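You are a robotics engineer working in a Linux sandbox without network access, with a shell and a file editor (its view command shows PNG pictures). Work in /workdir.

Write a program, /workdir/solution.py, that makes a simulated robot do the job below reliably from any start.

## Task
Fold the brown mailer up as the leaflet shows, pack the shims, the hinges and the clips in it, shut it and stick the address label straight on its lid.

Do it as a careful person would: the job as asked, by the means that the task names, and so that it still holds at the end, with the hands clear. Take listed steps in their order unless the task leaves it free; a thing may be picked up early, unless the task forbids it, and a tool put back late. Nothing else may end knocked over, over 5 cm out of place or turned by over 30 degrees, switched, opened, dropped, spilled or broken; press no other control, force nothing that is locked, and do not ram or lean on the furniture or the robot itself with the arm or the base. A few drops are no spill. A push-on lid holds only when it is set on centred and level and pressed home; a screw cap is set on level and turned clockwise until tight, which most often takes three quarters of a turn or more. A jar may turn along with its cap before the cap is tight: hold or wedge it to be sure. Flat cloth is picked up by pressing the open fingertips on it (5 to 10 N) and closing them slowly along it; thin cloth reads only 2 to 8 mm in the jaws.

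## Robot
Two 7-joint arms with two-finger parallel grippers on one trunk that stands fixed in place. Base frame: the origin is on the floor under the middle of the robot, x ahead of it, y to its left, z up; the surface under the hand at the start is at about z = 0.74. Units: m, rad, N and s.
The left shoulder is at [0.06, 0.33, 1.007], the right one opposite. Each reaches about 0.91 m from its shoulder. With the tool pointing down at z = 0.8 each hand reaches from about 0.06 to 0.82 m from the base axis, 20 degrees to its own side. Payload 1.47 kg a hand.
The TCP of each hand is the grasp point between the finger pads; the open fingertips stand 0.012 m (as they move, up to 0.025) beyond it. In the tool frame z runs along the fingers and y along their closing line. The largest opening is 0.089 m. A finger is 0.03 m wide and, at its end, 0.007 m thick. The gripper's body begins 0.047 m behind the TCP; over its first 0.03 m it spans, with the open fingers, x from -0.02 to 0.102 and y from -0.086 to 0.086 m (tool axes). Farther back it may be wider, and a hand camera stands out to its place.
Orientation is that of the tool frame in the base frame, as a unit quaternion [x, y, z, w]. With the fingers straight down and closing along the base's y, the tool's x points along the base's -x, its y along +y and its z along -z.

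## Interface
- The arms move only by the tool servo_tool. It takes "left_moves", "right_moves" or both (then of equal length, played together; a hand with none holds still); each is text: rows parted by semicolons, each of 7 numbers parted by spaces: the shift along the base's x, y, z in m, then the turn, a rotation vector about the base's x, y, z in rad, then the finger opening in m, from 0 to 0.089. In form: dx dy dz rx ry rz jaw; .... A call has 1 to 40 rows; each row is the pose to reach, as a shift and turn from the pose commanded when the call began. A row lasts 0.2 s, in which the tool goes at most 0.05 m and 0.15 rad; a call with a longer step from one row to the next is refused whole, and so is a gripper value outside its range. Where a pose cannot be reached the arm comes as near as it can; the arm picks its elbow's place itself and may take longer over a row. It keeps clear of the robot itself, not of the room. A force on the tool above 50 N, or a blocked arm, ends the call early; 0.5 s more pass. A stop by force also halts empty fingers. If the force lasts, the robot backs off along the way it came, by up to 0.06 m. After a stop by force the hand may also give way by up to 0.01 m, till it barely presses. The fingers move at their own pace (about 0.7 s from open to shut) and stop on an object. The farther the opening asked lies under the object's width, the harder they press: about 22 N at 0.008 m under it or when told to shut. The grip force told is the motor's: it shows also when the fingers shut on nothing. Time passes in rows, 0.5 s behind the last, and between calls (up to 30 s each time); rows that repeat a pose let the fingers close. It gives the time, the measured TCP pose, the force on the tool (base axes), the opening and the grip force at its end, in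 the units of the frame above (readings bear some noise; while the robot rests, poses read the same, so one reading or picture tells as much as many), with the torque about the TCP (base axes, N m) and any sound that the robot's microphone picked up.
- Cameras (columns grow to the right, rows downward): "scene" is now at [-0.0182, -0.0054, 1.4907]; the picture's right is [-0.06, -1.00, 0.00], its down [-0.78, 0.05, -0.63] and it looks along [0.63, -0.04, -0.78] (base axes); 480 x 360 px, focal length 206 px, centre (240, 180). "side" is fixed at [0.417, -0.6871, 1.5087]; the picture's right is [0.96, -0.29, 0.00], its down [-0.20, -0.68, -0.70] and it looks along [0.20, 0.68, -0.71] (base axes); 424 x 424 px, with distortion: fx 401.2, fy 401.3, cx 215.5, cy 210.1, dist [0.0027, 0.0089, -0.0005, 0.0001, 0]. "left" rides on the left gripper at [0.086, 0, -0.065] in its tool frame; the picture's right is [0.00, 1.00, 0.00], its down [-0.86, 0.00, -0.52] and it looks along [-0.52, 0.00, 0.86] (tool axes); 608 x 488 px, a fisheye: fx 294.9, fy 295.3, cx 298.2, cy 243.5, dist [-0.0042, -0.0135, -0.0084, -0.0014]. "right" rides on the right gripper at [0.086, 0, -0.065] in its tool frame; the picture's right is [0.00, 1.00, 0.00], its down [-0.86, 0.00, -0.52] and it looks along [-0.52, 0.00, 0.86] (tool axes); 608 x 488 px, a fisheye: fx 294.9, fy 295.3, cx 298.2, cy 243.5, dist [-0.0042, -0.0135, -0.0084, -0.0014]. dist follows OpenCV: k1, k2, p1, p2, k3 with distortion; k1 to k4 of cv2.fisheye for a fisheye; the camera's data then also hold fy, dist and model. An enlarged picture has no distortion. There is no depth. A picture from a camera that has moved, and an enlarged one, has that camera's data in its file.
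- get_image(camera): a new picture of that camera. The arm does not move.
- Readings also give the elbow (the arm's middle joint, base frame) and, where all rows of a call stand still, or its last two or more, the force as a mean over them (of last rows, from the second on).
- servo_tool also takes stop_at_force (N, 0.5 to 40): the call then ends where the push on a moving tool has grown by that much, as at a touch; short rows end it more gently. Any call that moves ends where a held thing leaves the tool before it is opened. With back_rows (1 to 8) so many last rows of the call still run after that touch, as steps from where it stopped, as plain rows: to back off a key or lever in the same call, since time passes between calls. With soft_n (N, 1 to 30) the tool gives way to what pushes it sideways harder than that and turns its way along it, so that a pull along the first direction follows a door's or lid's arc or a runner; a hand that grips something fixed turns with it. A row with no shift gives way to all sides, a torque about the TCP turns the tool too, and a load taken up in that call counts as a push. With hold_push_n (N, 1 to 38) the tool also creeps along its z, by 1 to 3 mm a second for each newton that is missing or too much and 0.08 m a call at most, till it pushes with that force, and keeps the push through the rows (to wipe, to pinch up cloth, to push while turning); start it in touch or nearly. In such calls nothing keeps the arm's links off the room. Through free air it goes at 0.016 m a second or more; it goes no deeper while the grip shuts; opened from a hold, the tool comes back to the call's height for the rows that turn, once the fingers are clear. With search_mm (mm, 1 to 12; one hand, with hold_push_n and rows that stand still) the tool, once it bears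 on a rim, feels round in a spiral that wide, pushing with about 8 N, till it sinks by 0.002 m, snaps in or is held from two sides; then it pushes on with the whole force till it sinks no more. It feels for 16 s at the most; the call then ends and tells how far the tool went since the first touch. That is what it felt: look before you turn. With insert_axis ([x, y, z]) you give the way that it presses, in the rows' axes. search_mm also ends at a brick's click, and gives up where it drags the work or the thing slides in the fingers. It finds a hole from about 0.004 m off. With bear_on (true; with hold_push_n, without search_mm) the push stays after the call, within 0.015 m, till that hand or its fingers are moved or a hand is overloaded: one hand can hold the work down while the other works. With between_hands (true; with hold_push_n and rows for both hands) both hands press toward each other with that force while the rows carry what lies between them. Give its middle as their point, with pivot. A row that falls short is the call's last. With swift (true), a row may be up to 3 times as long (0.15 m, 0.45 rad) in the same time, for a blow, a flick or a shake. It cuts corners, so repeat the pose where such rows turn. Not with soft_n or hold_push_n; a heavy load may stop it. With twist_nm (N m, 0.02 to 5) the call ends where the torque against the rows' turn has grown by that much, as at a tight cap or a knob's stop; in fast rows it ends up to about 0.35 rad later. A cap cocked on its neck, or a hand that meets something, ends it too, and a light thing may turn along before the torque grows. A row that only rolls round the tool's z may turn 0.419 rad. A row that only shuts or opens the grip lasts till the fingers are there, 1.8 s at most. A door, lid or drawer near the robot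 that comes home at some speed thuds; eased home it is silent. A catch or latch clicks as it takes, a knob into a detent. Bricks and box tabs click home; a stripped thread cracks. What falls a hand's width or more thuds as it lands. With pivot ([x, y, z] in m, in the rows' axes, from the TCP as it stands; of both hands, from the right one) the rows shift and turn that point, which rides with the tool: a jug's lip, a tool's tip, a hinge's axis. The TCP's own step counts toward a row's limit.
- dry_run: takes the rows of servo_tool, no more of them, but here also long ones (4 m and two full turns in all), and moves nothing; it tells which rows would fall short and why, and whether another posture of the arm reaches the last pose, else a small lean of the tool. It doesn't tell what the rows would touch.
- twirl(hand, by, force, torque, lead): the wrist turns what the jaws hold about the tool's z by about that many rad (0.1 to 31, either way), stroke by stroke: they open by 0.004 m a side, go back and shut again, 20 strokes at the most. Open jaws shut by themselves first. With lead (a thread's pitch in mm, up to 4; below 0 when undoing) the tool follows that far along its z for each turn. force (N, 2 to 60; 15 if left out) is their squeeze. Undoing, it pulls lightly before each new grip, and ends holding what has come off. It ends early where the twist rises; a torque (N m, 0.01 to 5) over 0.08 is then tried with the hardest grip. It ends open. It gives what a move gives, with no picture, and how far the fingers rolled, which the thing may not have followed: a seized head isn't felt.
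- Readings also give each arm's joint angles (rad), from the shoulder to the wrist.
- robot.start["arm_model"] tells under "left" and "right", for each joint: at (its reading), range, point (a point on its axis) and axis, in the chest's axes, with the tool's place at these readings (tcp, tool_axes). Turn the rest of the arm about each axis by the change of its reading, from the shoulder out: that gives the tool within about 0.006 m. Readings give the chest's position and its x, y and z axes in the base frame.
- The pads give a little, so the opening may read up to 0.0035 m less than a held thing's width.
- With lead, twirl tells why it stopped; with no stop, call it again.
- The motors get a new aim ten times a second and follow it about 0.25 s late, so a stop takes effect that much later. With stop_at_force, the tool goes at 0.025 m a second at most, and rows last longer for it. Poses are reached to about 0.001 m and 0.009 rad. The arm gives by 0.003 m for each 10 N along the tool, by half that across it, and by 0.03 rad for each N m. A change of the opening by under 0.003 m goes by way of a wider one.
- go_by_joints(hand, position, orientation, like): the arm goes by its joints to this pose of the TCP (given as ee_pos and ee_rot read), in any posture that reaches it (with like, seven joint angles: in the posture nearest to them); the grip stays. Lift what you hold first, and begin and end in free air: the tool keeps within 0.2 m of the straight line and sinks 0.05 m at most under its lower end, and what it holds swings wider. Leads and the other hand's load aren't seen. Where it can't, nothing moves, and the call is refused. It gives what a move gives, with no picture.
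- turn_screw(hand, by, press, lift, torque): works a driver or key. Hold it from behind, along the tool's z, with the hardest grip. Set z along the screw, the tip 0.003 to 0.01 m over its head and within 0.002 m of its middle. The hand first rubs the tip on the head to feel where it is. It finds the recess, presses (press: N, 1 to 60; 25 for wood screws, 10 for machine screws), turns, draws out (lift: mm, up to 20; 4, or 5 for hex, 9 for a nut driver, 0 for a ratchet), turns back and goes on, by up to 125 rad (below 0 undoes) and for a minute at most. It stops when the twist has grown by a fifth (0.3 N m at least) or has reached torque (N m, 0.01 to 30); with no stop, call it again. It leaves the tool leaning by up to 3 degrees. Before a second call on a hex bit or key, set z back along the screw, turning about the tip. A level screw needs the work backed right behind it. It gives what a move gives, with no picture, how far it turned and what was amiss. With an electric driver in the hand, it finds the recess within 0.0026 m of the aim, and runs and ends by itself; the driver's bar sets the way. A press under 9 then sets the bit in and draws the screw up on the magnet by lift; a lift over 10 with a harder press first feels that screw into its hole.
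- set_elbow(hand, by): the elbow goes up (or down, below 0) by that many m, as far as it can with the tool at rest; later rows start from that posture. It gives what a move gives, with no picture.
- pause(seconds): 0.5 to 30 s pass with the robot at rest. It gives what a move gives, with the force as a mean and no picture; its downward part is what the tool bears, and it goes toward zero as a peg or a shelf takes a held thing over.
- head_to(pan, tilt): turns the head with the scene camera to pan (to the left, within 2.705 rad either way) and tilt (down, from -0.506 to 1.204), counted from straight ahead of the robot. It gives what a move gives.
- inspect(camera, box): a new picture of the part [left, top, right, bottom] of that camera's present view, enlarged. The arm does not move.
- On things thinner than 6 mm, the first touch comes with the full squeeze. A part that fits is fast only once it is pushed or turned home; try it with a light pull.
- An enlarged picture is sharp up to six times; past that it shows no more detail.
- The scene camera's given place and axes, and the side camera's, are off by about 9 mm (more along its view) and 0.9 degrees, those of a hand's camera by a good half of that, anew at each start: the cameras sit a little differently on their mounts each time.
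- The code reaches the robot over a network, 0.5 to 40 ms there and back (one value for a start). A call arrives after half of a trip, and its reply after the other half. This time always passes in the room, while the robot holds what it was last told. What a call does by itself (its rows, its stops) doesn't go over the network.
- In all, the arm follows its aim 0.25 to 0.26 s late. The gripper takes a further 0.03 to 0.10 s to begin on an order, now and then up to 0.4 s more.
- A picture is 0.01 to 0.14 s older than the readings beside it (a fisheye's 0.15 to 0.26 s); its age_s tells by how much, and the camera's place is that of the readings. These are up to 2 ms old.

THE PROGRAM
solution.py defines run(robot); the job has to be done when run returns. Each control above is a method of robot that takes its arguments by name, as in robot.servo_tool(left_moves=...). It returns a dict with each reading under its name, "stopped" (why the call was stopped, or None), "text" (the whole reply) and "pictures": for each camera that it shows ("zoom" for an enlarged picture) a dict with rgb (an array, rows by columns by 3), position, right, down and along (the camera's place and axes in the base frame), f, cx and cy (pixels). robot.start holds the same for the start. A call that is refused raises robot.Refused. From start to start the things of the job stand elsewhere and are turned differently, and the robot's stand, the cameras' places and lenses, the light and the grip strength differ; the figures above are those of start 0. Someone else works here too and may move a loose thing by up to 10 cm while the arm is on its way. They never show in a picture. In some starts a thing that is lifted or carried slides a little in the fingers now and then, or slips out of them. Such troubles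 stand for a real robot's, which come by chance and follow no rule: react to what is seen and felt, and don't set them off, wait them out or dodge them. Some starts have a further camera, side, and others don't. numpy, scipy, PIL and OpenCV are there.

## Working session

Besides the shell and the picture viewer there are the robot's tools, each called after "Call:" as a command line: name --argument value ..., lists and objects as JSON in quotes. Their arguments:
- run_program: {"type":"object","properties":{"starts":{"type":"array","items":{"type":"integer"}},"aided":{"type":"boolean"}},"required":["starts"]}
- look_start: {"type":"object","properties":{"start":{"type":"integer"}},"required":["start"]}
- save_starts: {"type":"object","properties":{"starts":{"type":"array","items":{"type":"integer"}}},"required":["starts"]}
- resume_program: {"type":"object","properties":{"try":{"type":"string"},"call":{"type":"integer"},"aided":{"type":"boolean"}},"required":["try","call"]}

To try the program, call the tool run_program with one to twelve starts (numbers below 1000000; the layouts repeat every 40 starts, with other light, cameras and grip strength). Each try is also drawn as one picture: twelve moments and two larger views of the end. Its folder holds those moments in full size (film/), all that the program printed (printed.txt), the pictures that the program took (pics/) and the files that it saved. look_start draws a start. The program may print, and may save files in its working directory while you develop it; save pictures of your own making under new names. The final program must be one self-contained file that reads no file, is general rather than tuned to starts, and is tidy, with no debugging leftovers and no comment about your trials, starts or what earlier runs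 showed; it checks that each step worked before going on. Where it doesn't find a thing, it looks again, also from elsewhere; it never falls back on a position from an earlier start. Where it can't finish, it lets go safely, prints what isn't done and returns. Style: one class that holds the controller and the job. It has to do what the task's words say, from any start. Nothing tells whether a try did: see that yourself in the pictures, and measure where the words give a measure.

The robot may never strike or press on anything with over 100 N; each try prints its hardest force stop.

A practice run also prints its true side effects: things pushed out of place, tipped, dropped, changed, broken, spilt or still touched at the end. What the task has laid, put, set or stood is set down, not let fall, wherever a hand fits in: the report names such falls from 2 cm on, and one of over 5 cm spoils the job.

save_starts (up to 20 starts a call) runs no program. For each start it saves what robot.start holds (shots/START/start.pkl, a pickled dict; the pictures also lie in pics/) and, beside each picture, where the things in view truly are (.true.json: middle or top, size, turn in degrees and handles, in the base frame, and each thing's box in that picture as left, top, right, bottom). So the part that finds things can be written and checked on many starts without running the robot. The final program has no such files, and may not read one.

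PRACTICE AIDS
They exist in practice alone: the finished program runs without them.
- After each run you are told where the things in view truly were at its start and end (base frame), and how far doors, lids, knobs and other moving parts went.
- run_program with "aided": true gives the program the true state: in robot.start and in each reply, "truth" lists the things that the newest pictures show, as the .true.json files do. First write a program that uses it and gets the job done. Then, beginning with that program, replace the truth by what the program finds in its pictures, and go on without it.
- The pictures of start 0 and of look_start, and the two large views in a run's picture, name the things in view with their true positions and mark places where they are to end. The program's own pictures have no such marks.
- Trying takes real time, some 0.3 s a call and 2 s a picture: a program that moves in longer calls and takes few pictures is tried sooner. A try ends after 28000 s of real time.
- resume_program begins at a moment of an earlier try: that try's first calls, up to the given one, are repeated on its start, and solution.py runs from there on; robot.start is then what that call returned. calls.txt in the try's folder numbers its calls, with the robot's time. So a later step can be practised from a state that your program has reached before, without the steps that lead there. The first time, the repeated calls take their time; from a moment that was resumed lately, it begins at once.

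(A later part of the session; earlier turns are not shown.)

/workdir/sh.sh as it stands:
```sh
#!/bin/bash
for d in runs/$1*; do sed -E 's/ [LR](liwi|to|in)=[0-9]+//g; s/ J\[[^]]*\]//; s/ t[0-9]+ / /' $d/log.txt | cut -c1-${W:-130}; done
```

Call:
resume_program --try "087_start44" --call 331 --aided true

```text
start 44: the program ran to its end; ended at 532 s after 21 calls; force stops 0; side effects: none; picture: runs/089_start44/film.png
truly, at the start (base frame, m): brown mailer middle [0.555, -0.03, 0.741], turned -60.0 degrees; shims middle [0.818, 0.312, 0.748], turned -10.0 degrees; brown mailer inside top [0.559, -0.028, 0.743], turned -60.0 degrees; hinges middle [0.503, 0.256, 0.748], turned 14.0 degrees; clips middle [0.699, 0.327, 0.748], turned 106.0 degrees; address label middle [0.69, -0.441, 0.815], turned -97.0 degrees; brown mailer front wall middle [0.476, -0.075, 0.741], turned to 0.0 degrees (shut 90.0, open 0.0); brown mailer right front ear middle [0.536, -0.178, 0.741], turned to -0.0 degrees (shut 90.0, open 0.0); brown mailer left inner wall middle [0.45, 0.155, 0.741], turned to 0.0 degrees (shut 90.0, open 0.0); brown mailer left front ear middle [0.418, 0.03, 0.741], turned to -0.0 degrees (shut 90.0, open 0.0); brown mailer left wall top middle [0.47, 0.121, 0.741], turned to 0.0 degrees (shut 90.0, open 0.0); brown mailer right outer wall middle [0.622, -0.147, 0.741], turned to -0.0 degrees (shut 90.0, open 0.0); brown mailer left outer wall middle [0.489, 0.087, 0.741], turned to -0.0 degrees (shut 90.0, open 0.0); brown mailer right wall top middle [0.641, -0.181, 0.741], turned to 0.0 degrees (shut 90.0, open 0.0); brown mailer right inner wall middle [0.66, -0.215, 0.741], turned to 0.0 degrees (shut 90.0, open 0.0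); brown mailer left back ear middle [0.575, 0.119, 0.741], turned to 0.0 degrees (shut 90.0, open 0.0)
truly, at the end (base frame, m): brown mailer middle [0.509, 0.0, 0.741], turned -88.0 degrees; shims middle [0.514, -0.001, 0.751], turned -88.0 degrees; brown mailer inside top [0.513, 0.0, 0.743], turned -88.0 degrees; hinges middle [0.513, 0.0, 0.767], turned -88.0 degrees; clips middle [0.511, 0.001, 0.783], turned 92.0 degrees; address label middle [0.69, -0.441, 0.815], turned -97.0 degrees; brown mailer lid middle [0.509, 0.0, 0.811], turned to 91.7 degrees (shut 90.0, open 0.0); brown mailer right wall top middle [0.512, -0.096, 0.814], turned to 86.7 degrees (shut 90.0, open 0.0); brown mailer front wall middle [0.453, -0.002, 0.777], turned to 89.2 degrees (shut 90.0, open 0.0); brown mailer tuck flap middle [0.456, -0.002, 0.776], turned to 87.9 degrees (shut 90.0, open 0.0); brown mailer left front ear middle [0.474, 0.094, 0.776], turned to 89.5 degrees (shut 90.0, open 0.0); brown mailer left wall top middle [0.505, 0.095, 0.813], turned to 90.7 degrees (shut 90.0, open 0.0); brown mailer right lid wing middle [0.514, -0.088, 0.785], turned to 89.2 degrees (shut 90.0, open 0.0); brown mailer back wall middle [0.564, 0.002, 0.778], turned to 90.7 degrees (shut 90.0, open 0.0); brown mailer left lid wing middle [0.508, 0.086, 0.785], turned to 91.1 degrees (shut 90.0, open 0.0); brown mailer left inner wall middle [0.505, 0.091, 0.778], turned to 88.7 degrees (shut 90.0, open 0.0)
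truly, parts that move: brown mailer front wall turns from 90 (shut) to 0 (open) degrees: 0 at the start, 0 to 90.1 on the way, 89.2 at the end; brown mailer right front ear turns from 90 (shut) to 0 (open) degrees: -0 at the start, -0 to -0 on the way, -0 at the end; brown mailer left inner wall turns from 90 (shut) to 0 (open) degrees: 0 at the start, 0 to 88.7 on the way, 88.7 at the end; brown mailer left front ear turns from 90 (shut) to 0 (open) degrees: -0 at the start, -0 to 89.5 on the way, 89.5 at the end; brown mailer left wall top turns from 90 (shut) to 0 (open) degrees: 0 at the start, 0 to 90.9 on the way, 90.7 at the end; brown mailer right outer wall turns from 90 (shut) to 0 (open) degrees: -0 at the start, -0 to 89.6 on the way, 89.6 at the end; brown mailer left outer wall turns from 90 (shut) to 0 (open) degrees: -0 at the start, -0 to 89.6 on the way, 89.6 at the end; brown mailer right wall top turns from 90 (shut) to 0 (open) degrees: 0 at the start, 0 to 86.9 on the way, 86.7 at the end
```

```bash
cd /workdir; ./sh.sh 089 | awk '/^g /{print "      g", $3,$4,$5,$9; next} {print}'
```

```text
   see tray 0.98 [510, 0, -88] err 1.1 -0.2 0.2
behind r 5.7 163.5 116.9 -0 -15 -0 F[0,1,1] b(-0,-1 y-0 t0) tuF=58 li=-37
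creased r 6.7 3.2 147.9 -0 -15 -0 F[1,1,2] b(-0,-2 y-0 t0) li=35 tuF=58
back r 5.8 22.8 135.2 -0 -15 -0 F[1,2,0] b(-0,-2 y-0 t0) li=28 tuF=58
p 28 58 r 5.6 22.4 134.9 -0 -15 -0 F[0,0,0] b(-0,-2 y-0 t0) tuF=68 li=28
      g -4.4 -41.0 174.5 F[0,0,1]
p 28 80 r 5.6 24.6 135.2 -0 -15 -0 F[0,0,0] b(-0,-2 y-0 t0) tuF=86 li=31
      g -6.1 -40.8 156.1 F[0,0,1]
p 28 100 r 5.6 25.7 134.3 -0 -15 -0 F[0,0,0] b(-0,-2 y-0 t0) tuF=106 li=32
      g -6.3 -33.1 140.5 F[-1,-2,2]
p 29 115 r 5.7 24.2 132.7 -0 -15 -0 F[0,0,0] b(-0,-2 y-0 t0) tuF=120 li=35
      g -6.5 -27.6 130.1 F[0,-2,3]
p 36 117 r 5.6 17.0 130.8 -0 -15 -0 F[1,1,0] b(-0,-2 y-0 t0) tuF=122 li=34
      g -5.8 -31.7 116.8 F[-1,-2,2]
p 44 117 r 5.9 9.1 124.6 -0 -15 0 F[-1,1,1] b(-0,-2 y-0 t0) tuF=120 li=42
      g -6.0 -38.9 103.0 F[0,-2,1]
p 52 117 r 6.1 2.5 117.5 -0 -15 0 F[0,2,1] b(-0,-2 y-0 t0) tuF=122 li=50
      g -6.4 -40.5 89.6 F[0,-2,0]
p 58 116 r 6.3 -1.5 114.3 -0 -15 0 F[-1,4,3] b(-0,-2 y-0 t0) tuF=122 li=53
      g -6.7 -41.4 85.5 F[0,-3,-1]
p 66 109 r 6.0 -5.8 106.8 -0 -15 -0 F[1,1,5] b(-0,-2 y-0 t0) tuF=117 li=61
      g -5.6 -46.3 83.7 F[0,-2,-1]
off r 5.6 -6.1 105.1 -0 -15 -0 F[1,1,4] b(-0,-2 y-0 t0) li=62 tuF=108
down r 7.2 -24.9 81.9 -0 -15 -0 F[1,2,3] b(1,-3 y-0 t0) li=84 tuF=95
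pressed r 5.7 -24.4 72.7 -0 -15 0 F[3,-4,12] b(-0,-2 y-0 t0) li=92 tuF=88
shut  b(-0,-2 y-0 t0) li=92 tuF=88
```

```bash
cd /workdir && cat rest.py && cat e7.py && cat e4.py
```

```text
    # ------------------------------------------------------------ the lid

    def fold_wing(self, h, gap=8):
        """Plough the wing round with the front finger, then squeeze it almost flat onto the lid."""
        at = lambda u, v, w=52: D(u=u, v=v, w=w, oy=-w / 2)
        arc = lambda t: at(88 + 42 * cosd(t), 64 - 42 * sind(t))
        self.go({h: [D(u=230, v=0, z=150), D(at(200, 84), z=137, a=-90, lu=-72, lv=0, ox=0), at(130, 84)]})
        self.note('behind', h)
        self.go({h: [arc(t) for t in steps(0, 75, 15)] + [at(80, 20), at(51, 22)]}, speed=20)
        self.note('ploughed', h)
        self.go({h: [at(51, 24, 33), at(51, 56 - gap, gap)]}, speed=8, rest=1)
        self.note('squeezed w%.1f' % self.width(h), h)
        self.go({h: [at(51, 24, 36), at(60, 18, 46), at(84, 18), at(104, 20)]}, speed=12)
        self.go({h: at(200, 10)})
        self.note('wing')

    def hold_side(self, h):
        """Pinch the top of a side wall, in front of the folded wing."""
        self.go({h: [D(u=200, v=-60, z=140, a=-180, lu=0, lv=25, w=34, ox=0, oy=0), D(u=95, v=-43, z=103), D(v=-22, z=58)]})
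        self.go({h: D(w=0)}, rest=1)
        self.note('holding w%.1f' % self.width(h), h)

    def crease_tuck(self, h):
        """Pinch the tuck flap and swing the lid back under it: the flap takes a set and the lid stays out of the way."""
        def at(lid, tuck, along=42):
            return D(v=54.5 - 107.5 * sind(lid) - along * sind(lid + tuck), lv=lid + tuck,
                     z=73.7 + 107.5 * cosd(lid) + along * cosd(lid + tuck))
        self.go({h: [D(u=200, z=280, a=-90, lu=0, lv=0, w=60, ox=0, oy=0), D(at(0, 0, 95), u=25), at(0, 0)]})
        self.go({h: D(w=0)}, rest=1)
        self.note('tuck w%.1f' % self.width(h), h)
        self.go({h: [at(-85 * t, 120 * t) for t in np.linspace(0, 1, 14)[1:]]}, speed=20, turn=5)
        self.note('bent', h)
        self.go({h: [at(-85 + 35 * t, 120 - 50 * t) for t in np.linspace(0, 1, 7)[1:]]}, speed=20, turn=5)
        self.note('eased', h)
        self.go({h: [D(w=40), at(-50, 70, 100)]})
        self.note('tuck rest')

    def behind_front(self, v):
        """Waypoints that set the closed fingers low against the front wall."""
        return [D(u=200, v=-100, z=200, w=0), D(u=-5, v=-100, z=70, a=-90, lu=-15, lv=55, ox=0, oy=4), D(v=-64, z=27), D(v=v)]

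    def shut(self, h):
        """Push the lid over with one hand, while the other bends the tuck flap in behind the front wall.
        The levers are such that the two pushes cancel, for the box slides easily."""
        def on(lid, tuck, along):
            turn = lid + tuck
            return (55.5 - 107.5 * sind(lid) - along * sind(turn) + 1.5 * cosd(turn),
                    73.7 + 107.5 * cosd(lid) + along * cosd(turn) + 1.5 * sind(turn))
        def push(lid, lever):
            v, z = on(lid, 0, (lever - 107.5) * (lid > 0))
            return D(v=v, z=z + (lever - 107.5) * (lid <= 0))
        guide = lambda *at: D(zip('vz', on(*at)))
        self.go({h: [D(u=230, v=60, z=160, w=0), D(u=170, v=162, z=118, a=0, lu=-15, lv=0, ox=-15, oy=0), D(u=5)], -h: self.behind_front(-59)})
        self.note('behind', h)
        self.go({h: [push(t, 82) for t in steps(-48, 15, 10)]}, speed=15)
        self.go({h: [push(t, 90) for t in (22, 29, 36)]}, speed=8)
        self.note('creased', h)
        self.go({h: [push(30, 84), push(28, P['l'])]}, speed=8)
        self.note('back', h)
        self.go({-h: [D(v=-115, z=60), D(v=-135, z=195), guide(28, 40, 48)]})
        for lid, tuck, along in P['path']:
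            self.go({h: push(lid, P['l']), -h: guide(lid, tuck, along)}, speed=8, rest=2)
            self.note('p %d %d' % (lid, tuck), h)
            self.note('g', -h)
        self.go({-h: [D(dv=-20, dz=4), D(u=60, v=-130, z=150)]})
        self.note('off', h)
        if self.go({h: [push(76, 70), push(86, 80)]}, speed=10, stop_at_force=5):
            self.note('down', h)
            self.go({h: push(96, 80)}, speed=3)
            self.note('pressed', h)
        self.go({h: [D(dz=12), D(z=190)]}, speed=20)
        self.note('shut')

    # ------------------------------------------------------------ the packets

    def over(self, place):
        """Count waypoints from a packet's place; returns the least lean with which the left hand reaches it."""
        self.frame((*place[:2], wrap(place[2], -135, 180)))
        inward = (SHOULDER[L] - place[:2]) @ self.axes[:2, :2]
        gap = lambda lean: np.linalg.norm(inward - 280 * sind(lean) * (1, -1))
        return min(itertools.product(range(-30, 31, 5), (-7, 0, 7)), key=lambda lean: max(gap(lean) - 700, 0) + 0.1 * np.hypot(*lean))

    def holds(self, name):
        return abs(self.width(L) - SIZE[name][1]) < 6

    def pick(self, name):
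        """Take a packet by its long sides, after a last look from just above it. Returns the height of the grip."""
        width = SIZE[name][1]
        for _ in tries('I cannot pick up the ' + name, 8):
            place = self.at[name]
            lu, lv = self.over(place)
            z = max(7, 2 + 15 * sind(abs(lu)) + 30 * sind(abs(lv)))
            high = 50 if np.hypot(*self.tip(L)[:2]) < 110 else 115
            self.rise(L, high)
            self.go({L: [D(u=0, v=0, z=high, a=-90, lu=lu, lv=lv, w=width + 20, ox=0, oy=0), D(z=50)]})
            if not self.spot(name, 'left', 0.45):
                self.find(name)
            elif apart(place, self.at[name]) < 10:
                self.frame(self.place + (*(self.at[name] - place)[:2], wrap(self.at[name][2] - place[2], -90, 180)))
                if self.go({L: [D(u=0, v=0, z=35, a=-90, lu=lu, lv=lv), D(z=z)]}, stop_at_force=8):
                    self.go({L: D(w=width - 14)}, rest=1)
                    self.note('picked %s w%.1f' % (name, self.width(L)), L)
                    if self.holds(name):
                        self.load = name
                        if self.go({L: D(z=45)}):
                            return z
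                self.go({L: [D(w=width + 20), D(z=50)]})

    def set_down(self, name, z, play):
        """Lower the held packet and let go of it."""
        if self.load:
            self.go({L: [D(z=z + 14), D(z=z + 6), D(z=z)]}, speed=15, rest=1)
        self.note('set', L)
        self.load = None
        self.go({L: [D(w=SIZE[name][1] + play), {}, D(z=120)]})

    def lay_aside(self, name, busy):
        z = self.pick(name)
        place = self.parking(name, busy, [self.place[2]] if z > 7 else (-90, -45, 0, 45))
        self.frame(place)
        self.go({L: D(u=0, v=0, a=-90)})
        self.set_down(name, z, 16)

    def pack(self):
        """Stack the packets along the box. The hand's links meet the walls just before the first one meets the floor."""
        for level, name in enumerate(PACKETS):
            inside = list(itertools.product(range(-80, 81, 4), range(-44, 45, 4), [19 + 16 * level]))
            for _ in tries('the %s do not get into the box' % name, 6):
                z = self.pick(name) + max(4 + 16 * level, 15)
                self.frame(self.at['mailer'])
                self.go({L: [D(u=230, v=-35, a=-90), D(z=105), D(u=25), D(u=0, v=2, z=100), D(z=z + 16)]})
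                self.note('in box w%.1f' % self.width(L), L)
                self.set_down(name, z, 5)
                self.go({L: [D(v=-35), D(u=0, a=-90, lu=0, lv=0)]})
                share = self.shows(self.look('left'), name, inside)
                self.note('packed %.2f' % share, L)
                self.go({L: D(u=230)})
                if share > 0.025:
                    break
                self.find(name)
        self.done('pack')

    # ------------------------------------------------------------ the label

    def label_grip(self, side, back, z, lean=75, shift=0):
        """The right hand at the label's free corner, coming from so many degrees right of its front."""
        return D(u=32 + shift + (back - 2) * sind(side), v=-20 - 12 * sind(side) ** 2 - back * cosd(side), z=z,
                 a=90 - side, lu=-lean * sind(side), lv=lean * cosd(side))

    def label_side(self):
        """The side from which the arm can both take and lay the label, with its wrist well off the table's right end."""
        def rows(thing, *ways):
            self.frame(self.at[thing])
            return [(*self.tool(R, a + (b - a) * t), 0) for a, b in self.legs(R, ways) for t in (0.25, 0.5, 0.75, 1)]
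        right = self.table.any(0).argmax() * CELL + GRID[0, 0, 1]
        sides, cost = np.arange(0, 91, 10), []
        for side in sides:
            grip = functools.partial(self.label_grip, side)
            laying = rows('mailer', grip(0, 220, 0, 20), grip(0, 140, 75, 20), grip(0, 87, 65, 20), grip(35, 130, 45, 20))
            taking = rows('label', grip(35, 150), grip(35, 90), grip(0, 77), grip(0, 140), grip(0, 220, 0))
            cost.append(400 * ('short' in self.robot.dry_run(right_moves=self.text(R, taking + laying[3:]))['text']))
        wrists = placed(np.transpose([32 + 265 * sind(sides), -25 - 265 * cosd(sides)]), self.at['label'])
        cost = np.convolve(cost, (0.15, 1, 0.15), 'same') + 2 * np.maximum(right + 90 - wrists[:, 1], 0) + 0.3 * abs(sides - 30)
        return sides[cost.argmin()]

    def take_label(self):
        """Pinch the overhanging corner and roll it up: the label peels from that end. Returns the grip."""
        self.aside((R,))
        for _ in tries('I cannot get hold of the label', 5):
            place = self.at['label']
            self.frame(place)
            self.go({R: [D(u=0, v=0, z=170, a=0, lu=0, lv=0, w=89, ox=0, oy=0), D(z=130)]})
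            if not self.spot('label', 'right', 0.5):
                self.find('label')
            elif apart(place, self.at['label']) < 10:
                side = self.label_side()
                grip = functools.partial(self.label_grip, side)
                self.go({R: [D(grip(35, 150), w=30), grip(35, 90)]})
                self.go({R: grip(0, 77.7)}, speed=15)
                self.go({R: D(w=0)}, rest=2)
                self.note('pinch side %d w%.1f' % (side, self.width(R)), R)
                (p, rot), hinge = self.cmd[R], self.point(15, 0, 75.5)
                rolls = [turned(*-t * self.axes[:, 1]) for t in steps(3, 21, 3)]
                self.play({R: [(hinge + roll @ (p - hinge), roll @ rot, 0) for roll in rolls]})
                self.note('rolled', R)
                self.go({R: D(dz=8)}, speed=2)
                self.note('lifted', R)
                self.go({R: grip(0, 140)}, speed=15)
                self.go({R: grip(0, 220, 0)})
                self.note('up', R)
                if not self.spot('label', 'right', 0.5):
                    return grip

    def lay_label(self, grip, goal):
        """Lower the held label onto the lid; where the left camera shows it askew, lift it and lay it anew."""
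        aim = self.at['mailer']
        self.go({R: grip(0, 220, 0, 20), L: D(u=230, v=10, z=170, a=-90, lu=0, lv=0, w=0, ox=0, oy=0)})
        for _ in tries('the label does not lie straight'):
            self.frame(aim)
            self.go({R: grip(0, 140, shift=20)})
            self.note('over', R)
            self.go({R: [grip(0, 100, shift=20), grip(0, 92, 70, 20), grip(0, 87, 65, 20)]}, speed=15, turn=3)
            self.go({L: D(u=70, z=160)})
            self.at['label'] = goal
            if not self.spot('label', 'left', 0.35):
                raise RuntimeError('I have lost the label')
            self.note('laid %s' % np.round(self.at['label'] - goal, 1), R)
            turn = wrap(goal[2] - self.at['label'][2], -90, 180)
            if abs(turn) < 3.5 and apart(self.at['label'], goal) < 14:
                break
            aim = np.array([*placed(aim[:2] - self.at['label'][:2], np.array([*goal[:2], turn])), aim[2] + turn])
            self.go({L: D(u=150)})
            self.go({R: grip(0, 140, shift=20)}, speed=5)

    def stick_label(self):
        """Lay the label a little right of the lid's middle, tack it with the left hand, then press it on all over."""
        grip = self.take_label()
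        self.track('box')
        goal = np.array([*placed((20, 0), self.place), self.place[2]])
        self.lay_label(grip, goal)
        self.go({L: [D(u=100, v=10, z=170, a=0, lu=-25), D(u=10, v=3, z=100)]})
        self.go({L: D(z=70)}, speed=4)
        self.note('tack', L)
        self.go({R: D(w=8)}, rest=2)
        self.go({R: grip(30, 97, 60, 20)}, speed=4)
        self.note('out', R)
        self.go({L: D(z=100), R: grip(35, 130, 45, 20)})
        self.go({R: [D(z=190, lu=0, lv=0), D(u=280, v=0, z=220)]})
        self.frame(self.at['mailer'])
        self.go({L: D(a=-90, lu=0)})
        for v in (0, 23, -23):
            for u in (-10, 5, 20, 35, 50):
                z = 71.5 + 0.07 * v
                self.go({L: [D(u=-u, v=v, z=z + 8), D(z=z + 3), D(z=z - 5), {}, D(z=z + 8)]}, speed=15)
        self.go({L: D(u=-20, v=0, z=140, w=89)})
        seen = self.spot('label', 'left')
        self.note('label %s %s' % (seen, np.round(self.at['label'] - goal, 1)))
        self.go({L: D(u=250, z=220)})
        if not seen or apart(self.at['label'], goal) > 20:
            raise RuntimeError('the label is not straight on the lid')
        self.done('label')

    # ------------------------------------------------------------ the job

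    def hold_down(self, h):
        """Hold the blank by the end of this hand's own side."""
        if h in self.pressing:
            self.let_go(h, 100)
            self.track('strips', L, R)
        self.go({h: D(u=230, v=0, z=100, a=90 * h, lu=0, lv=0)})
        self.press(h, u=210, v=0, a=90 * h, lu=-15, w=70)

    def fold_firmly(self, h, stroke):
        """Fold a flap, and again if the blank gave way instead."""
        for _ in tries('the blank gives way and does not fold', 4):
            stroke(h)
            moved = self.track('strips', h)
            self.note('moved %.1f' % moved)
            if moved > 12:
                self.hold_down(-h)
            if moved < 6:
                break

    def fold_walls(self):
        """Raise the front and back walls and turn their ears in."""
        self.frame(self.at['mailer'])
        self.crease_first(L)
        self.hold_down(R)
        self.track('strips', L)
        self.go({L: D(u=150, v=60, z=140, a=-120, lu=-30, lv=0, ox=0, oy=0)})
        self.raise_back(L)
        self.track('strips', L)
        self.fold_firmly(L, self.fold_back_ear)
        self.fold_firmly(L, self.raise_front)
        self.fold_firmly(L, self.fold_front_ear)
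        self.let_go(R, 100)
        self.track('strips', L, R)
        self.hold_down(L)
        self.go({R: D(v=0, z=110, a=-90)})
        self.fold_firmly(R, self.fold_back_ear)
        self.stand_back_wall(R)
        self.go({R: D(u=210, v=0, z=110, lu=-30)})
        self.fold_firmly(R, self.fold_front_ear)
        self.let_go(L, 100)

    def fold_sides(self):
        """Roll each side over its ears until its tabs lock."""
        self.track('strips', L, R)
        self.pinch_ears(L)
        self.go({R: D(u=270, v=0, z=80, a=-120)})
        self.track('strips', R)
        self.raise_side(R)
        z = self.tip(L)[2]
        self.bear(L, 95.5, 0, 22, z - 5.5)
        self.note('nearly square', L)
        self.tip_over(R)
        self.bear(L, 95.5, 0, 22, z - 8)
        self.note('drawn', L)
        self.roll_in(R)
        self.bear(L, 95.5, 0, 21)
        self.note('square', L)
        self.latch(R)
        self.unhand(L)
        self.go({L: [D(u=200), D(u=270, a=-120, lv=0)]})
        self.track('strips', L)
        self.raise_side(L)
        self.tip_over(L)
        self.roll_in(L)
        self.latch(L)

    def fold_lid(self):
        self.unhand(R)
        self.fold_wing(R)
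        self.unhand(L)
        self.track('tray', L, R)
        self.hold_side(R)
        self.fold_wing(L)
        self.crease_tuck(L)
        self.go({L: D(u=200, v=0, z=250, lv=0)})
        self.unhand(R, 120)
        self.go({R: D(u=300, v=-30, z=200, a=-90, lv=0), L: D(u=270)})
        self.track('tray', L, R)
        self.done('fold')

    def close(self):
        """Shut the lid, and look from the side that it stays down."""
        h = L if self.at['mailer'][1] > 30 else R
        above = list(itertools.product([-85 * h], range(-30, 21, 5), (95, 105)))
        self.go({L: D(u=300, z=200)})
        for _ in tries('the lid does not stay shut'):
            self.track('tray', L, R)
            self.shut(h)
            self.go({h: D(u=170, v=0, z=190, a=90, lu=-15, w=89, ox=0), -h: D(u=270, z=200, lu=0, lv=0, oy=0)})
            share = self.shows(self.look(NAME[h]), 'card', above)
            self.note('ajar %.2f' % share)
            self.go({h: D(u=270, z=200, a=0, lu=0)})
            if share < 0.05:
                break
        self.track('box', L, R)
        self.done('shut')

    def done(self, step):
        self.todo.remove(step)
        self.note('DONE ' + step)

    def work(self):
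        self.settle_in()
        self.arrange()
        self.fold_walls()
        self.fold_sides()
        self.fold_lid()
        self.pack()
        self.close()
        self.stick_label()

    def withdraw(self):
        """Set down what is carried, let go, and lift the hands clear."""
        self.pressing.clear()
        self.cmd = {h: self.pose(h) for h in NAME}
        for h in NAME:
            with contextlib.suppress(RuntimeError, self.robot.Refused):
                if h == L and self.load:
                    self.go({h: D(z=7)}, stop_at_force=6)
                    self.load = None
                self.go({h: D(dz=1, w=min(self.width(h) + 12, 89))}, rest=1)
                self.rise(h, 220)

    def run(self):
        try:
            self.work()
            print('The mailer is folded, packed, shut and labelled.')
        except (RuntimeError, ValueError, self.robot.Refused) as trouble:
            print('Giving up: %s. Not done: %s.' % (trouble, ', '.join(self.todo)))
            self.withdraw()

P = dict(l=68, path=[(28, 58, 47), (28, 80, 47), (28, 100, 47), (29, 115, 47), (36, 117, 49), (44, 117, 52), (52, 117, 52), (58, 116, 45), (66, 109, 34)])
def run(robot):
    s = Dev(robot); s.only = 1; s.restore(BLOBS)
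    def f():
        h = L if s.at['mailer'][1] > 30 else R
        s.go({L: D(u=300, z=200)}); s.track('tray', L, R); s.shut(h)
    s.guarded(f)


def run(robot):
    s = Dev(robot); s.only = 1
    s.guarded(s.work)
```

```bash
cd /workdir && cat ctl.py move.py
```

```text
import contextlib
import functools
import itertools
import re

import cv2
import numpy as np
from scipy.optimize import least_squares
from scipy.spatial.transform import Rotation as Rot

L, R = -1, 1
NAME = {L: 'left', R: 'right'}
TABLE = 740.0
SHOULDER = {L: np.array([60, 330]), R: np.array([60, -330])}
REACH = 715
KEYS = ('u', 'v', 'z', 'a', 'lu', 'lv', 'w', 'ox', 'oy')
D = dict

# Outline of the flat blank, anticlockwise: u runs along the box, v toward its lid, from the middle of its floor.
HALF = [(0, -117), (7.5, -120), (10.5, -127.3), (94.8, -127.3), (94.8, -125.3), (121, -123.8), (146, -109.5), (146, -56.8), (170.2, -56.8),
        (177, -52.6), (247.1, -50), (247.1, -39), (249.4, -37), (249.4, -21), (247.1, -19), (247.1, 19), (249.4, 21), (249.4, 37),
        (247.1, 39), (247.1, 50), (177, 52.6), (170.2, 56.8), (146, 56.8), (146, 109.5), (121, 123.8), (94.8, 125.3), (96, 131.5),
        (106.5, 135), (117, 141), (135, 157), (149.7, 176), (149.7, 206.5), (87, 229), (82.3, 235.2), (82.3, 279), (79.7, 290),
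        (71.7, 298.3), (60.5, 301)]
BLANK = np.array(HALF + [(-u, v) for u, v in HALF[::-1]])
OUTLINE = D(blank=BLANK, strips=BLANK[abs(BLANK[:, 1]) < 57])
# The room that the hands need round the blank while they fold it.
ZONE = np.array([(-280, -150), (280, -150), (325, -60), (325, 60), (280, 150), (170, 235), (95, 315), (-95, 315), (-215, 290),
                 (-215, 215), (-280, 150), (-325, 60), (-325, -60)])
NOTCH = np.array([154, 72.3])
PACKETS = ('shims', 'hinges', 'clips')
# Length, width, and the heights of foot and top over the table.
SIZE = D(blank=(0, 0, 0, 3), strips=(0, 0, 0, 3), tray=(199.6, 114, 0, 75), box=(199.6, 114, 0, 75), label=(90, 70, 75, 75.5),
         clips=(95, 52, 0, 16), hinges=(100, 50, 0, 16), shims=(110, 54, 0, 16))
# The parts of the half-folded mailer's outline that stand out against the table.
PART = D(strips=lambda u, v: abs(u) > 150, tray=lambda u, v: v < 30)
# log(red / green) and log(blue / green), counted from the grey of the table.
HUE = D(card=(0.19, -0.29), clips=(-0.25, 0.27), hinges=(0.45, -0.1), shims=(-0.25, -0.22))
CELL = 4
GRID = np.stack(np.meshgrid(np.arange(160, 1160, CELL), np.arange(-1000, 1000, CELL), indexing='ij'), -1).astype(float)


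def sind(a):
    return np.sin(np.radians(a))


def cosd(a):
    return np.cos(np.radians(a))


def turned(x=0, y=0, z=0):
    """Rotation matrix of a rotation vector in degrees."""
    return Rot.from_rotvec(np.radians([x, y, z])).as_matrix()


def between(a, b):
    """Rotation vector (rad) that takes orientation a to b."""
    return Rot.from_matrix(b @ a.T).as_rotvec()


def wrap(a, low=-180, span=360):
    return (a - low) % span + low


def steps(a, b, size):
    return np.linspace(a, b, int(np.ceil(abs(b - a) / size)) + 1)


def tip_length(w):
    """How far the fingertips stand beyond the TCP at opening w."""
    return np.sqrt(55 ** 2 - (w / 2 - 9) ** 2) - 30


def oblong(length, width):
    return np.array([(-1, -1), (1, -1), (1, 1), (-1, 1)]) * (length / 2, width / 2)


def outline(thing):
    return OUTLINE.get(thing, oblong(*SIZE[thing][:2]))


def placed(points, place):
    """Points (u, v) of something that lies at (x, y, yaw), in the base frame."""
    return np.asarray(points) @ turned(z=place[2])[:2, :2].T + place[:2]


def standing(place):
    """Origin and axes of something that stands on the table at (x, y, yaw)."""
    return np.array([place[0], place[1], TABLE]), turned(z=place[2])


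def drawn(polygons, shape=GRID.shape[:2], corner=GRID[0, 0]):
    """The cells of the table's map that these polygons cover."""
    cells = np.zeros(shape, np.uint8)
    for polygon in polygons:
        cv2.fillPoly(cells, [np.int32(np.round((polygon - corner)[:, ::-1] / CELL * 16))], 1, shift=4)
    return cells


def grown(cells, by):
    return cv2.dilate(np.uint8(cells), cv2.getStructuringElement(cv2.MORPH_ELLIPSE, (2 * round(by / CELL) + 1,) * 2))


def clearance(cells):
    """Distance of every cell of the map from the nearest of these cells."""
    return CELL * cv2.distanceTransform(np.uint8(cells == 0), cv2.DIST_L2, 5)


def lookup(cells, points):
    index = np.clip(np.round((points - GRID[0, 0]) / CELL).astype(int), 0, np.array(cells.shape) - 1)
    return cells[index[..., 0], index[..., 1]]


def largest(cells):
    """The convex hull of the largest patch on the map."""
    rims = cv2.findContours(cv2.morphologyEx(np.uint8(cells), cv2.MORPH_OPEN, np.ones((3, 3))), cv2.RETR_EXTERNAL, cv2.CHAIN_APPROX_SIMPLE)[0]
    return cv2.convexHull(max(rims, key=cv2.contourArea))[:, 0, ::-1] * CELL + GRID[0, 0]


def apart(a, b):
    """How far two places differ, in mm; a degree counts as 2 mm."""
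    return np.hypot(np.linalg.norm(a[:2] - b[:2]), 2 * wrap(a[2] - b[2], -90, 180))


def tries(trouble, count=3):
    """Loop a few times; a loop that is not left by then ends the job."""
    yield from range(count)
    raise RuntimeError(trouble)


def sampled(image, pixels, outside=np.nan):
    pixels = np.float32(pixels - 0.5)
    return cv2.remap(image, pixels[..., 0], pixels[..., 1], cv2.INTER_LINEAR, borderValue=(outside,) * 3)


class Job:
    def __init__(self, robot):
        self.robot = robot
        self.last = robot.start
        self.cmd = {h: self.pose(h) for h in NAME}
        self.jaw = {h: float(np.clip(self.width(h), 0, 89)) for h in NAME}
        self.offset = {h: (0, 0) for h in NAME}
        self.pressing = {}
        self.clicks = 0
        self.load = None
        self.todo = ['fold', 'pack', 'shut', 'label']
        self.mount = {camera: np.zeros(6) for camera in ('scene', *NAME.values())}
        self.grey = {}
        self.at = {}
        self.frame((0, 0, -90))

    # ------------------------------------------------------------ controller

    def pose(self, h):
        return (1000 * np.array(self.last[NAME[h] + '_ee_pos']),
                Rot.from_quat(self.last[NAME[h] + '_ee_rot']).as_matrix())

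    def width(self, h):
        return 1000 * self.last[NAME[h] + '_gripper_width']

    def force(self, h):
        """Force on the tool in the hand's own u, v, z."""
        f = self.last.get(NAME[h] + '_mean force', self.last[NAME[h] + '_ft_force'])
        return self.axes.T @ np.array(f) * [h, 1, 1]

    def frame(self, place):
        """Count waypoints from this (x, y, yaw) on the table."""
        self.place = np.array(place, float)
        self.origin, self.axes = standing(place)

    def point(self, u, v, z):
        return self.origin + self.axes @ [u, v, z]

    def tool(self, h, p):
        u, v, z, a, lu, lv, w, ox, oy = p
        rot = self.axes @ turned(lv, -h * lu) @ turned(z=-90 - h * a) @ np.diag([-1., 1, -1])
        return self.point(h * u, v, z) - rot @ [ox, h * oy, tip_length(w)], rot

    def waypoint(self, h, pose, w, offset):
        """The inverse of tool."""
        rot = self.axes.T @ pose[1]
        axis = np.cross([0, 0, -1], rot[:, 2])
        size = np.linalg.norm(axis)
        lean = np.degrees(axis / max(size, 1e-9) * np.arctan2(size, -rot[2, 2]))
        x = turned(*-lean) @ rot[:, 0]
        a = wrap(np.degrees(np.arctan2(h * x[0], x[1])), -205 + h * wrap(self.place[2] + 90))
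        q = self.axes.T @ (pose[0] - self.origin) + rot @ [offset[0], h * offset[1], tip_length(w)]
        return np.array([h * q[0], q[1], q[2], a, -h * lean[1], lean[0], w, *offset])

    def tip(self, h):
        return self.waypoint(h, self.pose(h), self.width(h), self.offset[h])

    def legs(self, h, ways):
        now, out = self.waypoint(h, self.cmd[h], self.jaw[h], self.offset[h]), []
        for way in ways:
            a = now.copy()
            a[7:] = way.get('ox', now[7]), way.get('oy', now[8])
            a[:3] = self.waypoint(h, self.tool(h, now), now[6], a[7:])[:3]
            now = np.array([way.get(k, a[i]) + way.get('d' + k, 0) for i, k in enumerate(KEYS)], float)
            out.append((a, now))
        self.offset[h] = tuple(now[7:])
        return out

    def go(self, moves, speed=45, turn=8, rest=0, **options):
        """Run each hand through its waypoints, at so many mm and degrees a row at most."""
        moves = {h: [m] if isinstance(m, dict) else list(m) for h, m in moves.items()}
        count = max(map(len, moves.values()))
        legs = {h: self.legs(h, m + [{}] * (count - len(m))) for h, m in moves.items()}
        rows, jaw = {h: [] for h in legs}, dict(self.jaw)
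        for k in range(count):
            n = 1
            for h in legs:
                a, b = legs[h][k]
                poses = [self.tool(h, a + (b - a) * t) for t in np.linspace(0, 1, 9)]
                for p, q in zip(poses, poses[1:]):
                    n = max(n, 8 * np.linalg.norm(q[0] - p[0]) / speed,
                            8 * np.degrees(np.linalg.norm(between(p[1], q[1]))) / turn)
            n = int(np.ceil(n - 1e-3))
            for h in legs:
                a, b = legs[h][k]
                for i in range(1, n + 1):
                    p = a + (b - a) * i / n
                    if i == n or min(abs(p[6] - jaw[h]), abs(p[6] - b[6])) >= 3.2:
                        jaw[h] = p[6]
                    rows[h].append((*self.tool(h, p), jaw[h]))
        return self.play({h: r + r[-1:] * rest for h, r in rows.items()}, **options)

    def text(self, h, rows):
        """Absolute rows (position, orientation, opening) as the servo takes them."""
        return '; '.join(' '.join('%.5f' % x for x in [*(p - self.cmd[h][0]) / 1000, *between(self.cmd[h][1], rot), w / 1000])
                         for p, rot, w in rows)

    def play(self, rows, **options):
        """Send rows to the servo. False if they end early, at a touch that was asked for or because the load has slipped out."""
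        stalls = 0
        while any(rows.values()):
            gap = int(max(max(np.linalg.norm(r[0][0] - self.cmd[h][0]) / 48,
                              np.linalg.norm(between(self.cmd[h][1], r[0][1])) / 0.146) for h, r in rows.items()))
            for h, r in rows.items():
                p, rot = self.cmd[h]
                turn = np.degrees(between(rot, r[0][1]))
                r[:0] = [(p + (r[0][0] - p) * t, turned(*turn * t) @ rot, r[0][2])
                         for t in np.arange(1, gap + 1) / (gap + 1)]
            n = 0
            while n < 40 and all(n < len(r) and np.linalg.norm(between(self.cmd[h][1], r[n][1])) < 2.9
                                 for h, r in rows.items()):
                n += 1
            self.last = self.robot.servo_tool(**{NAME[h] + '_moves': self.text(h, r[:n]) for h, r in rows.items()}, **options)
            why, lines = self.last['stopped'] or '', self.last['text'].split('\n')
            short = ''.join(line for line in lines if 'out of reach' in line)
            if why or short:
                row = re.search(r'row (\d+)', why or short)
                n = min(n, int(row.group(1))) if row else n
            self.heard(why, short)
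            self.clicks += sum(line.count('click') for line in lines if line.startswith('heard'))
            for h, r in rows.items():
                free = np.linalg.norm(self.force(h)) < 1.8 and n == len(r)
                self.cmd[h] = self.pose(h) if why or short or free else r[n - 1][:2]
                self.jaw[h] = r[n - 1][2]
            holder = [h for h in self.pressing if h not in rows and NAME[h] + ' hand' in why]
            if self.load and not self.holds(self.load):
                self.load = None
                return False
            if holder:
                self.press_again(holder[0])
            elif why and 'stop_at_force' in options:
                return False
            elif why and 'held thing' not in why:
                raise RuntimeError('a move was cut short: ' + why)
            far = any(float(m) + 0.1 * float(rad) > 0.02 for m, rad in re.findall(r'short by ([\d.]+) m and ([\d.]+) rad', short))
            stalls += bool(why or short) * (1 if why or far else 0.25)
            if stalls > 6:
                raise RuntimeError('the arm does not get where it should')
            rows = {h: r[n - bool(why or far):] for h, r in rows.items()}
        return True

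    def swing(self, h, position, rot, like):
        """Go to a pose by the joints, in the posture nearest to the one given."""
        self.last = self.robot.go_by_joints(hand=NAME[h], position=(np.array(position) / 1000).tolist(),
                                            orientation=Rot.from_matrix(rot).as_quat().tolist(), like=like)
        self.cmd[h] = self.pose(h)

    def aside(self, hands=(L, R), x=300):
        """Raise the hands and take them out of the scene camera's view."""
        self.frame((0, 0, -90))
        for h in hands:
            if np.linalg.norm(self.pose(h)[0] - (x, -540 * h, 1050)) > 25:
                self.rise(h, 230)
                try:
                    self.swing(h, (x, -540 * h, 1050), np.diag([1., -1, -1]), [-0.6 * h, 0, 0, 1.6, 0, 1.6, -0.6 * h])
                except self.robot.Refused:
                    self.go({h: D(u=540, v=x, z=295, a=-120, lu=0, lv=0, ox=0, oy=0)})

    def rise(self, h, z):
        """Lift the hand to at least that height; a far-stretched one comes nearer as it rises."""
        at = self.tip(h)
        if at[2] < z:
            inward = SHOULDER[h] - self.pose(h)[0][:2]
            back = inward @ self.axes[:2, :2] * max(0, 1 - 670 / np.linalg.norm(inward)) * (z > 120)
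            self.go({h: [D(z=max(at[2], min(z, 120))), D(z=z, du=h * back[0], dv=back[1])]})
    # ------------------------------------------------------------ making room

    def fixtures(self):
        """The map's cells under the leaflet and the label's feeder."""
        return self.leaflet | drawn([placed(oblong(120, 118) + (0, 48), self.at['label'])])

    def covers(self, packets):
        return drawn([placed(outline(name), self.at[name]) for name in packets])

    def workplace(self):
        """Where to fold: square to the robot, as central as the table and what stands on it allow."""
        blocked, inside = grown(self.fixtures(), 10), clearance(self.table == 0)
        borne = [(-250, -15), (250, -15), (-95, -57), (95, -57), (154, -80), (-440, 120)]
        spots = [np.array([x, y, np.degrees(np.arctan2(max(y, 0), x)) - 90]) for x in range(440, 570, 10) for y in range(-160, 230, 10)]
        for place in sorted(spots, key=lambda p: np.hypot(2 * (p[0] - 490), p[1])):
            if not (drawn([placed(ZONE, place)]) & blocked).any() and lookup(inside, placed(borne, place)).min() > 25:
                return place
        raise RuntimeError('there is no room to fold the mailer')

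    def route(self, start, goal):
        """A way to slide the blank (shift, turn about its middle, shift), as a list of places, and its first grip:
        the notch that the left hand takes, and how many of the places that grip serves."""
        room, inside = clearance(self.fixtures()), clearance(self.table == 0)
        hand_room = np.minimum(room, clearance(self.leaflet) - 30)
        packets = [clearance(self.covers([name])) for name in PACKETS]
        rim = np.concatenate([np.linspace(a, b, int(np.linalg.norm(b - a) / 15) + 1, False) for a, b in zip(BLANK, np.roll(BLANK, -1, 0))])
        notches = NOTCH * np.array([(-1, 1), (-1, -1), (1, 1), (1, -1)])
        first, last = placed((0, 85), start), placed((0, 85), goal)
        turn, best = wrap(goal[2] - start[2]), (np.inf, None)
        vias = [first] + [last + d for d in itertools.product(range(-80, 121, 40), range(-120, 121, 30))]
        for via, turn in itertools.product(vias, {turn, turn - 360 * np.sign(turn) * (abs(turn) > 120)}):
            keys = np.array([(*first, 0), (*via, 0), (*via, turn), (*last, turn)]) + (0, 0, start[2])
            path = np.concatenate([np.linspace(a, b, int(np.linalg.norm((b - a) / (12, 12, 3))) + 1, False)
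                                   for a, b in zip(keys, keys[1:])] + [keys[3:]])
            rots = Rot.from_euler('z', path[:, 2:], degrees=True).as_matrix()[:, :2, :2].transpose(0, 2, 1)
            path[:, :2] -= (0, 85) @ rots
            edge = rim @ rots + path[:, None, :2]
            gap = lookup(room, edge).min(1)
            fine = True
            tips = {h: -h * notches @ rots + path[:, None, :2] for h in NAME}
            for h, tip in tips.items():
                fine &= (lookup(hand_room, tip) > 55) & (lookup(inside, tip) > 10) & (np.linalg.norm(tip - SHOULDER[h], axis=-1) < REACH)
            fine &= tips[L][..., 1] - tips[R][..., 1] > 110
            grips, done = [], 0
            while done < len(path) - 1 and len(grips) < 5:
                serves = np.cumprod(fine[done:], 0).sum(0)
                grips.append((notches[serves.argmax()], serves.max()))
                done += max(serves.max() - 1, 0)
            cost = (len(path) + 15 * len(grips) + 0.1 * np.sum(np.maximum(20 - gap, 0) ** 2)
                    + 12 * sum(lookup(cells, edge).min() < 14 for cells in packets))
            if done == len(path) - 1 and gap.min() >= min(gap[0], 8) and cost < best[0]:
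                best = cost, (path, *grips[0])
        if best[1] is None:
            raise RuntimeError('there is no way to slide the blank into place')
        return best[1]

    def slide(self, path, notch):
        """Set a closed hand into two opposite notches of the blank, and carry it along the path between them."""
        self.frame(path[0])
        half = (path[-1][2] - path[0][2]) / 2
        turn = wrap(path[0][2] + 90)
        def at(h, z, off=0):
            u, v = (notch + off * np.sign(notch)) * (-1, -h)
            a = wrap(-h * (turn + half), -110, 180) + h * (turn + half)
            return D(u=u, v=v, z=z, a=a, lu=0, lv=0, w=0, ox=0, oy=0)
        self.go({h: [at(h, 125, 6), at(h, 45, 6)] for h in NAME})
        if not self.spot('blank', least=0.3) or apart(self.at['blank'], path[0]) > 4:
            return
        self.go({h: at(h, 6, 6) for h in NAME})
        self.go({h: [at(h, 0.2, 6), at(h, 0.2)] for h in NAME}, speed=2.5)
        self.note('notch', L)
        height = {h: 0.2 for h in NAME}
        with contextlib.suppress(RuntimeError):
            for stretch in np.array_split(path[1:], (len(path) + 3) // 5):
                rows = {h: [] for h in NAME}
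                for place in stretch:
                    self.frame(place)
                    for h in NAME:
                        rows[h].append((*self.tool(h, [at(h, height[h])[k] for k in KEYS]), 0))
                self.play(rows, stop_at_force=12)
                self.note('slide %s' % [(round(height[h], 1), round(self.tip(h)[2], 1), self.force(h).round().astype(int).tolist()) for h in NAME])
                if any(np.linalg.norm(self.force(h)[:2]) > 10 + self.force(h)[2] for h in NAME):
                    break
                for h in NAME:
                    height[h] += 0.6 if self.force(h)[2] > 5 else -0.4 * (self.tip(h)[2] > 1.2)
            self.go({h: D(at(h, 1.5, 3), a=self.tip(h)[3]) for h in NAME}, stop_at_force=12)
        self.go({h: D(z=60) for h in NAME})

    def parking(self, name, busy, yaws):
        """The nearest free place for a packet outside the busy cells."""
        taken = grown(self.table == 0, 25) | grown(busy, 22) | grown(self.fixtures(), 70) | grown(self.covers(set(PACKETS) - {name}), 32)
        reach = np.linalg.norm(GRID - SHOULDER[L], axis=-1)
        options = []
        for yaw in yaws:
            shape = drawn([placed(outline(name), np.array([0, 0, yaw]))], (41, 41), -20 * CELL)
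            free = GRID[(cv2.dilate(taken, shape) == 0) & (reach > 300) & (reach < REACH - 25) & (GRID[..., 1] > 100)]
            options += [np.array([*free[i], yaw]) for i in np.argsort(np.linalg.norm(free - self.at[name][:2], axis=1))[:1]]
        if not options:
            raise RuntimeError('there is no room to lay the %s aside' % name)
        return min(options, key=lambda place: np.linalg.norm(place[:2] - self.at[name][:2]))

    def arrange(self):
        """Lay aside the packets that are in the way, then slide the blank to the workplace."""
        self.find('label')
        goal, slid = self.workplace(), False
        for _ in range(14):
            for thing in ('blank', *PACKETS):
                self.find(thing)
            there = slid and np.linalg.norm((self.at['blank'] - goal)[:2]) < 8 and abs(wrap(self.at['blank'][2] - goal[2])) < 2
            path, notch, count = ([goal], None, 0) if there else self.route(self.at['blank'], goal)
            busy = drawn([placed(ZONE, goal)] + [placed(shape, p) for p in path for shape in (BLANK, oblong(*2 * NOTCH + 50))])
            near = grown(busy, 8)
            astray = [name for name in PACKETS if (self.covers([name]) & near).any()
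                      or np.linalg.norm(self.at[name][:2] - SHOULDER[L]) > REACH]
            if astray:
                name = max(astray, key=lambda name: self.at[name][1])
                self.lay_aside(name, busy)
            elif there:
                self.at['mailer'] = self.at['blank']
                return
            else:
                self.slide(path[:count], notch)
                slid = True
        raise RuntimeError('the blank does not come into place')
```

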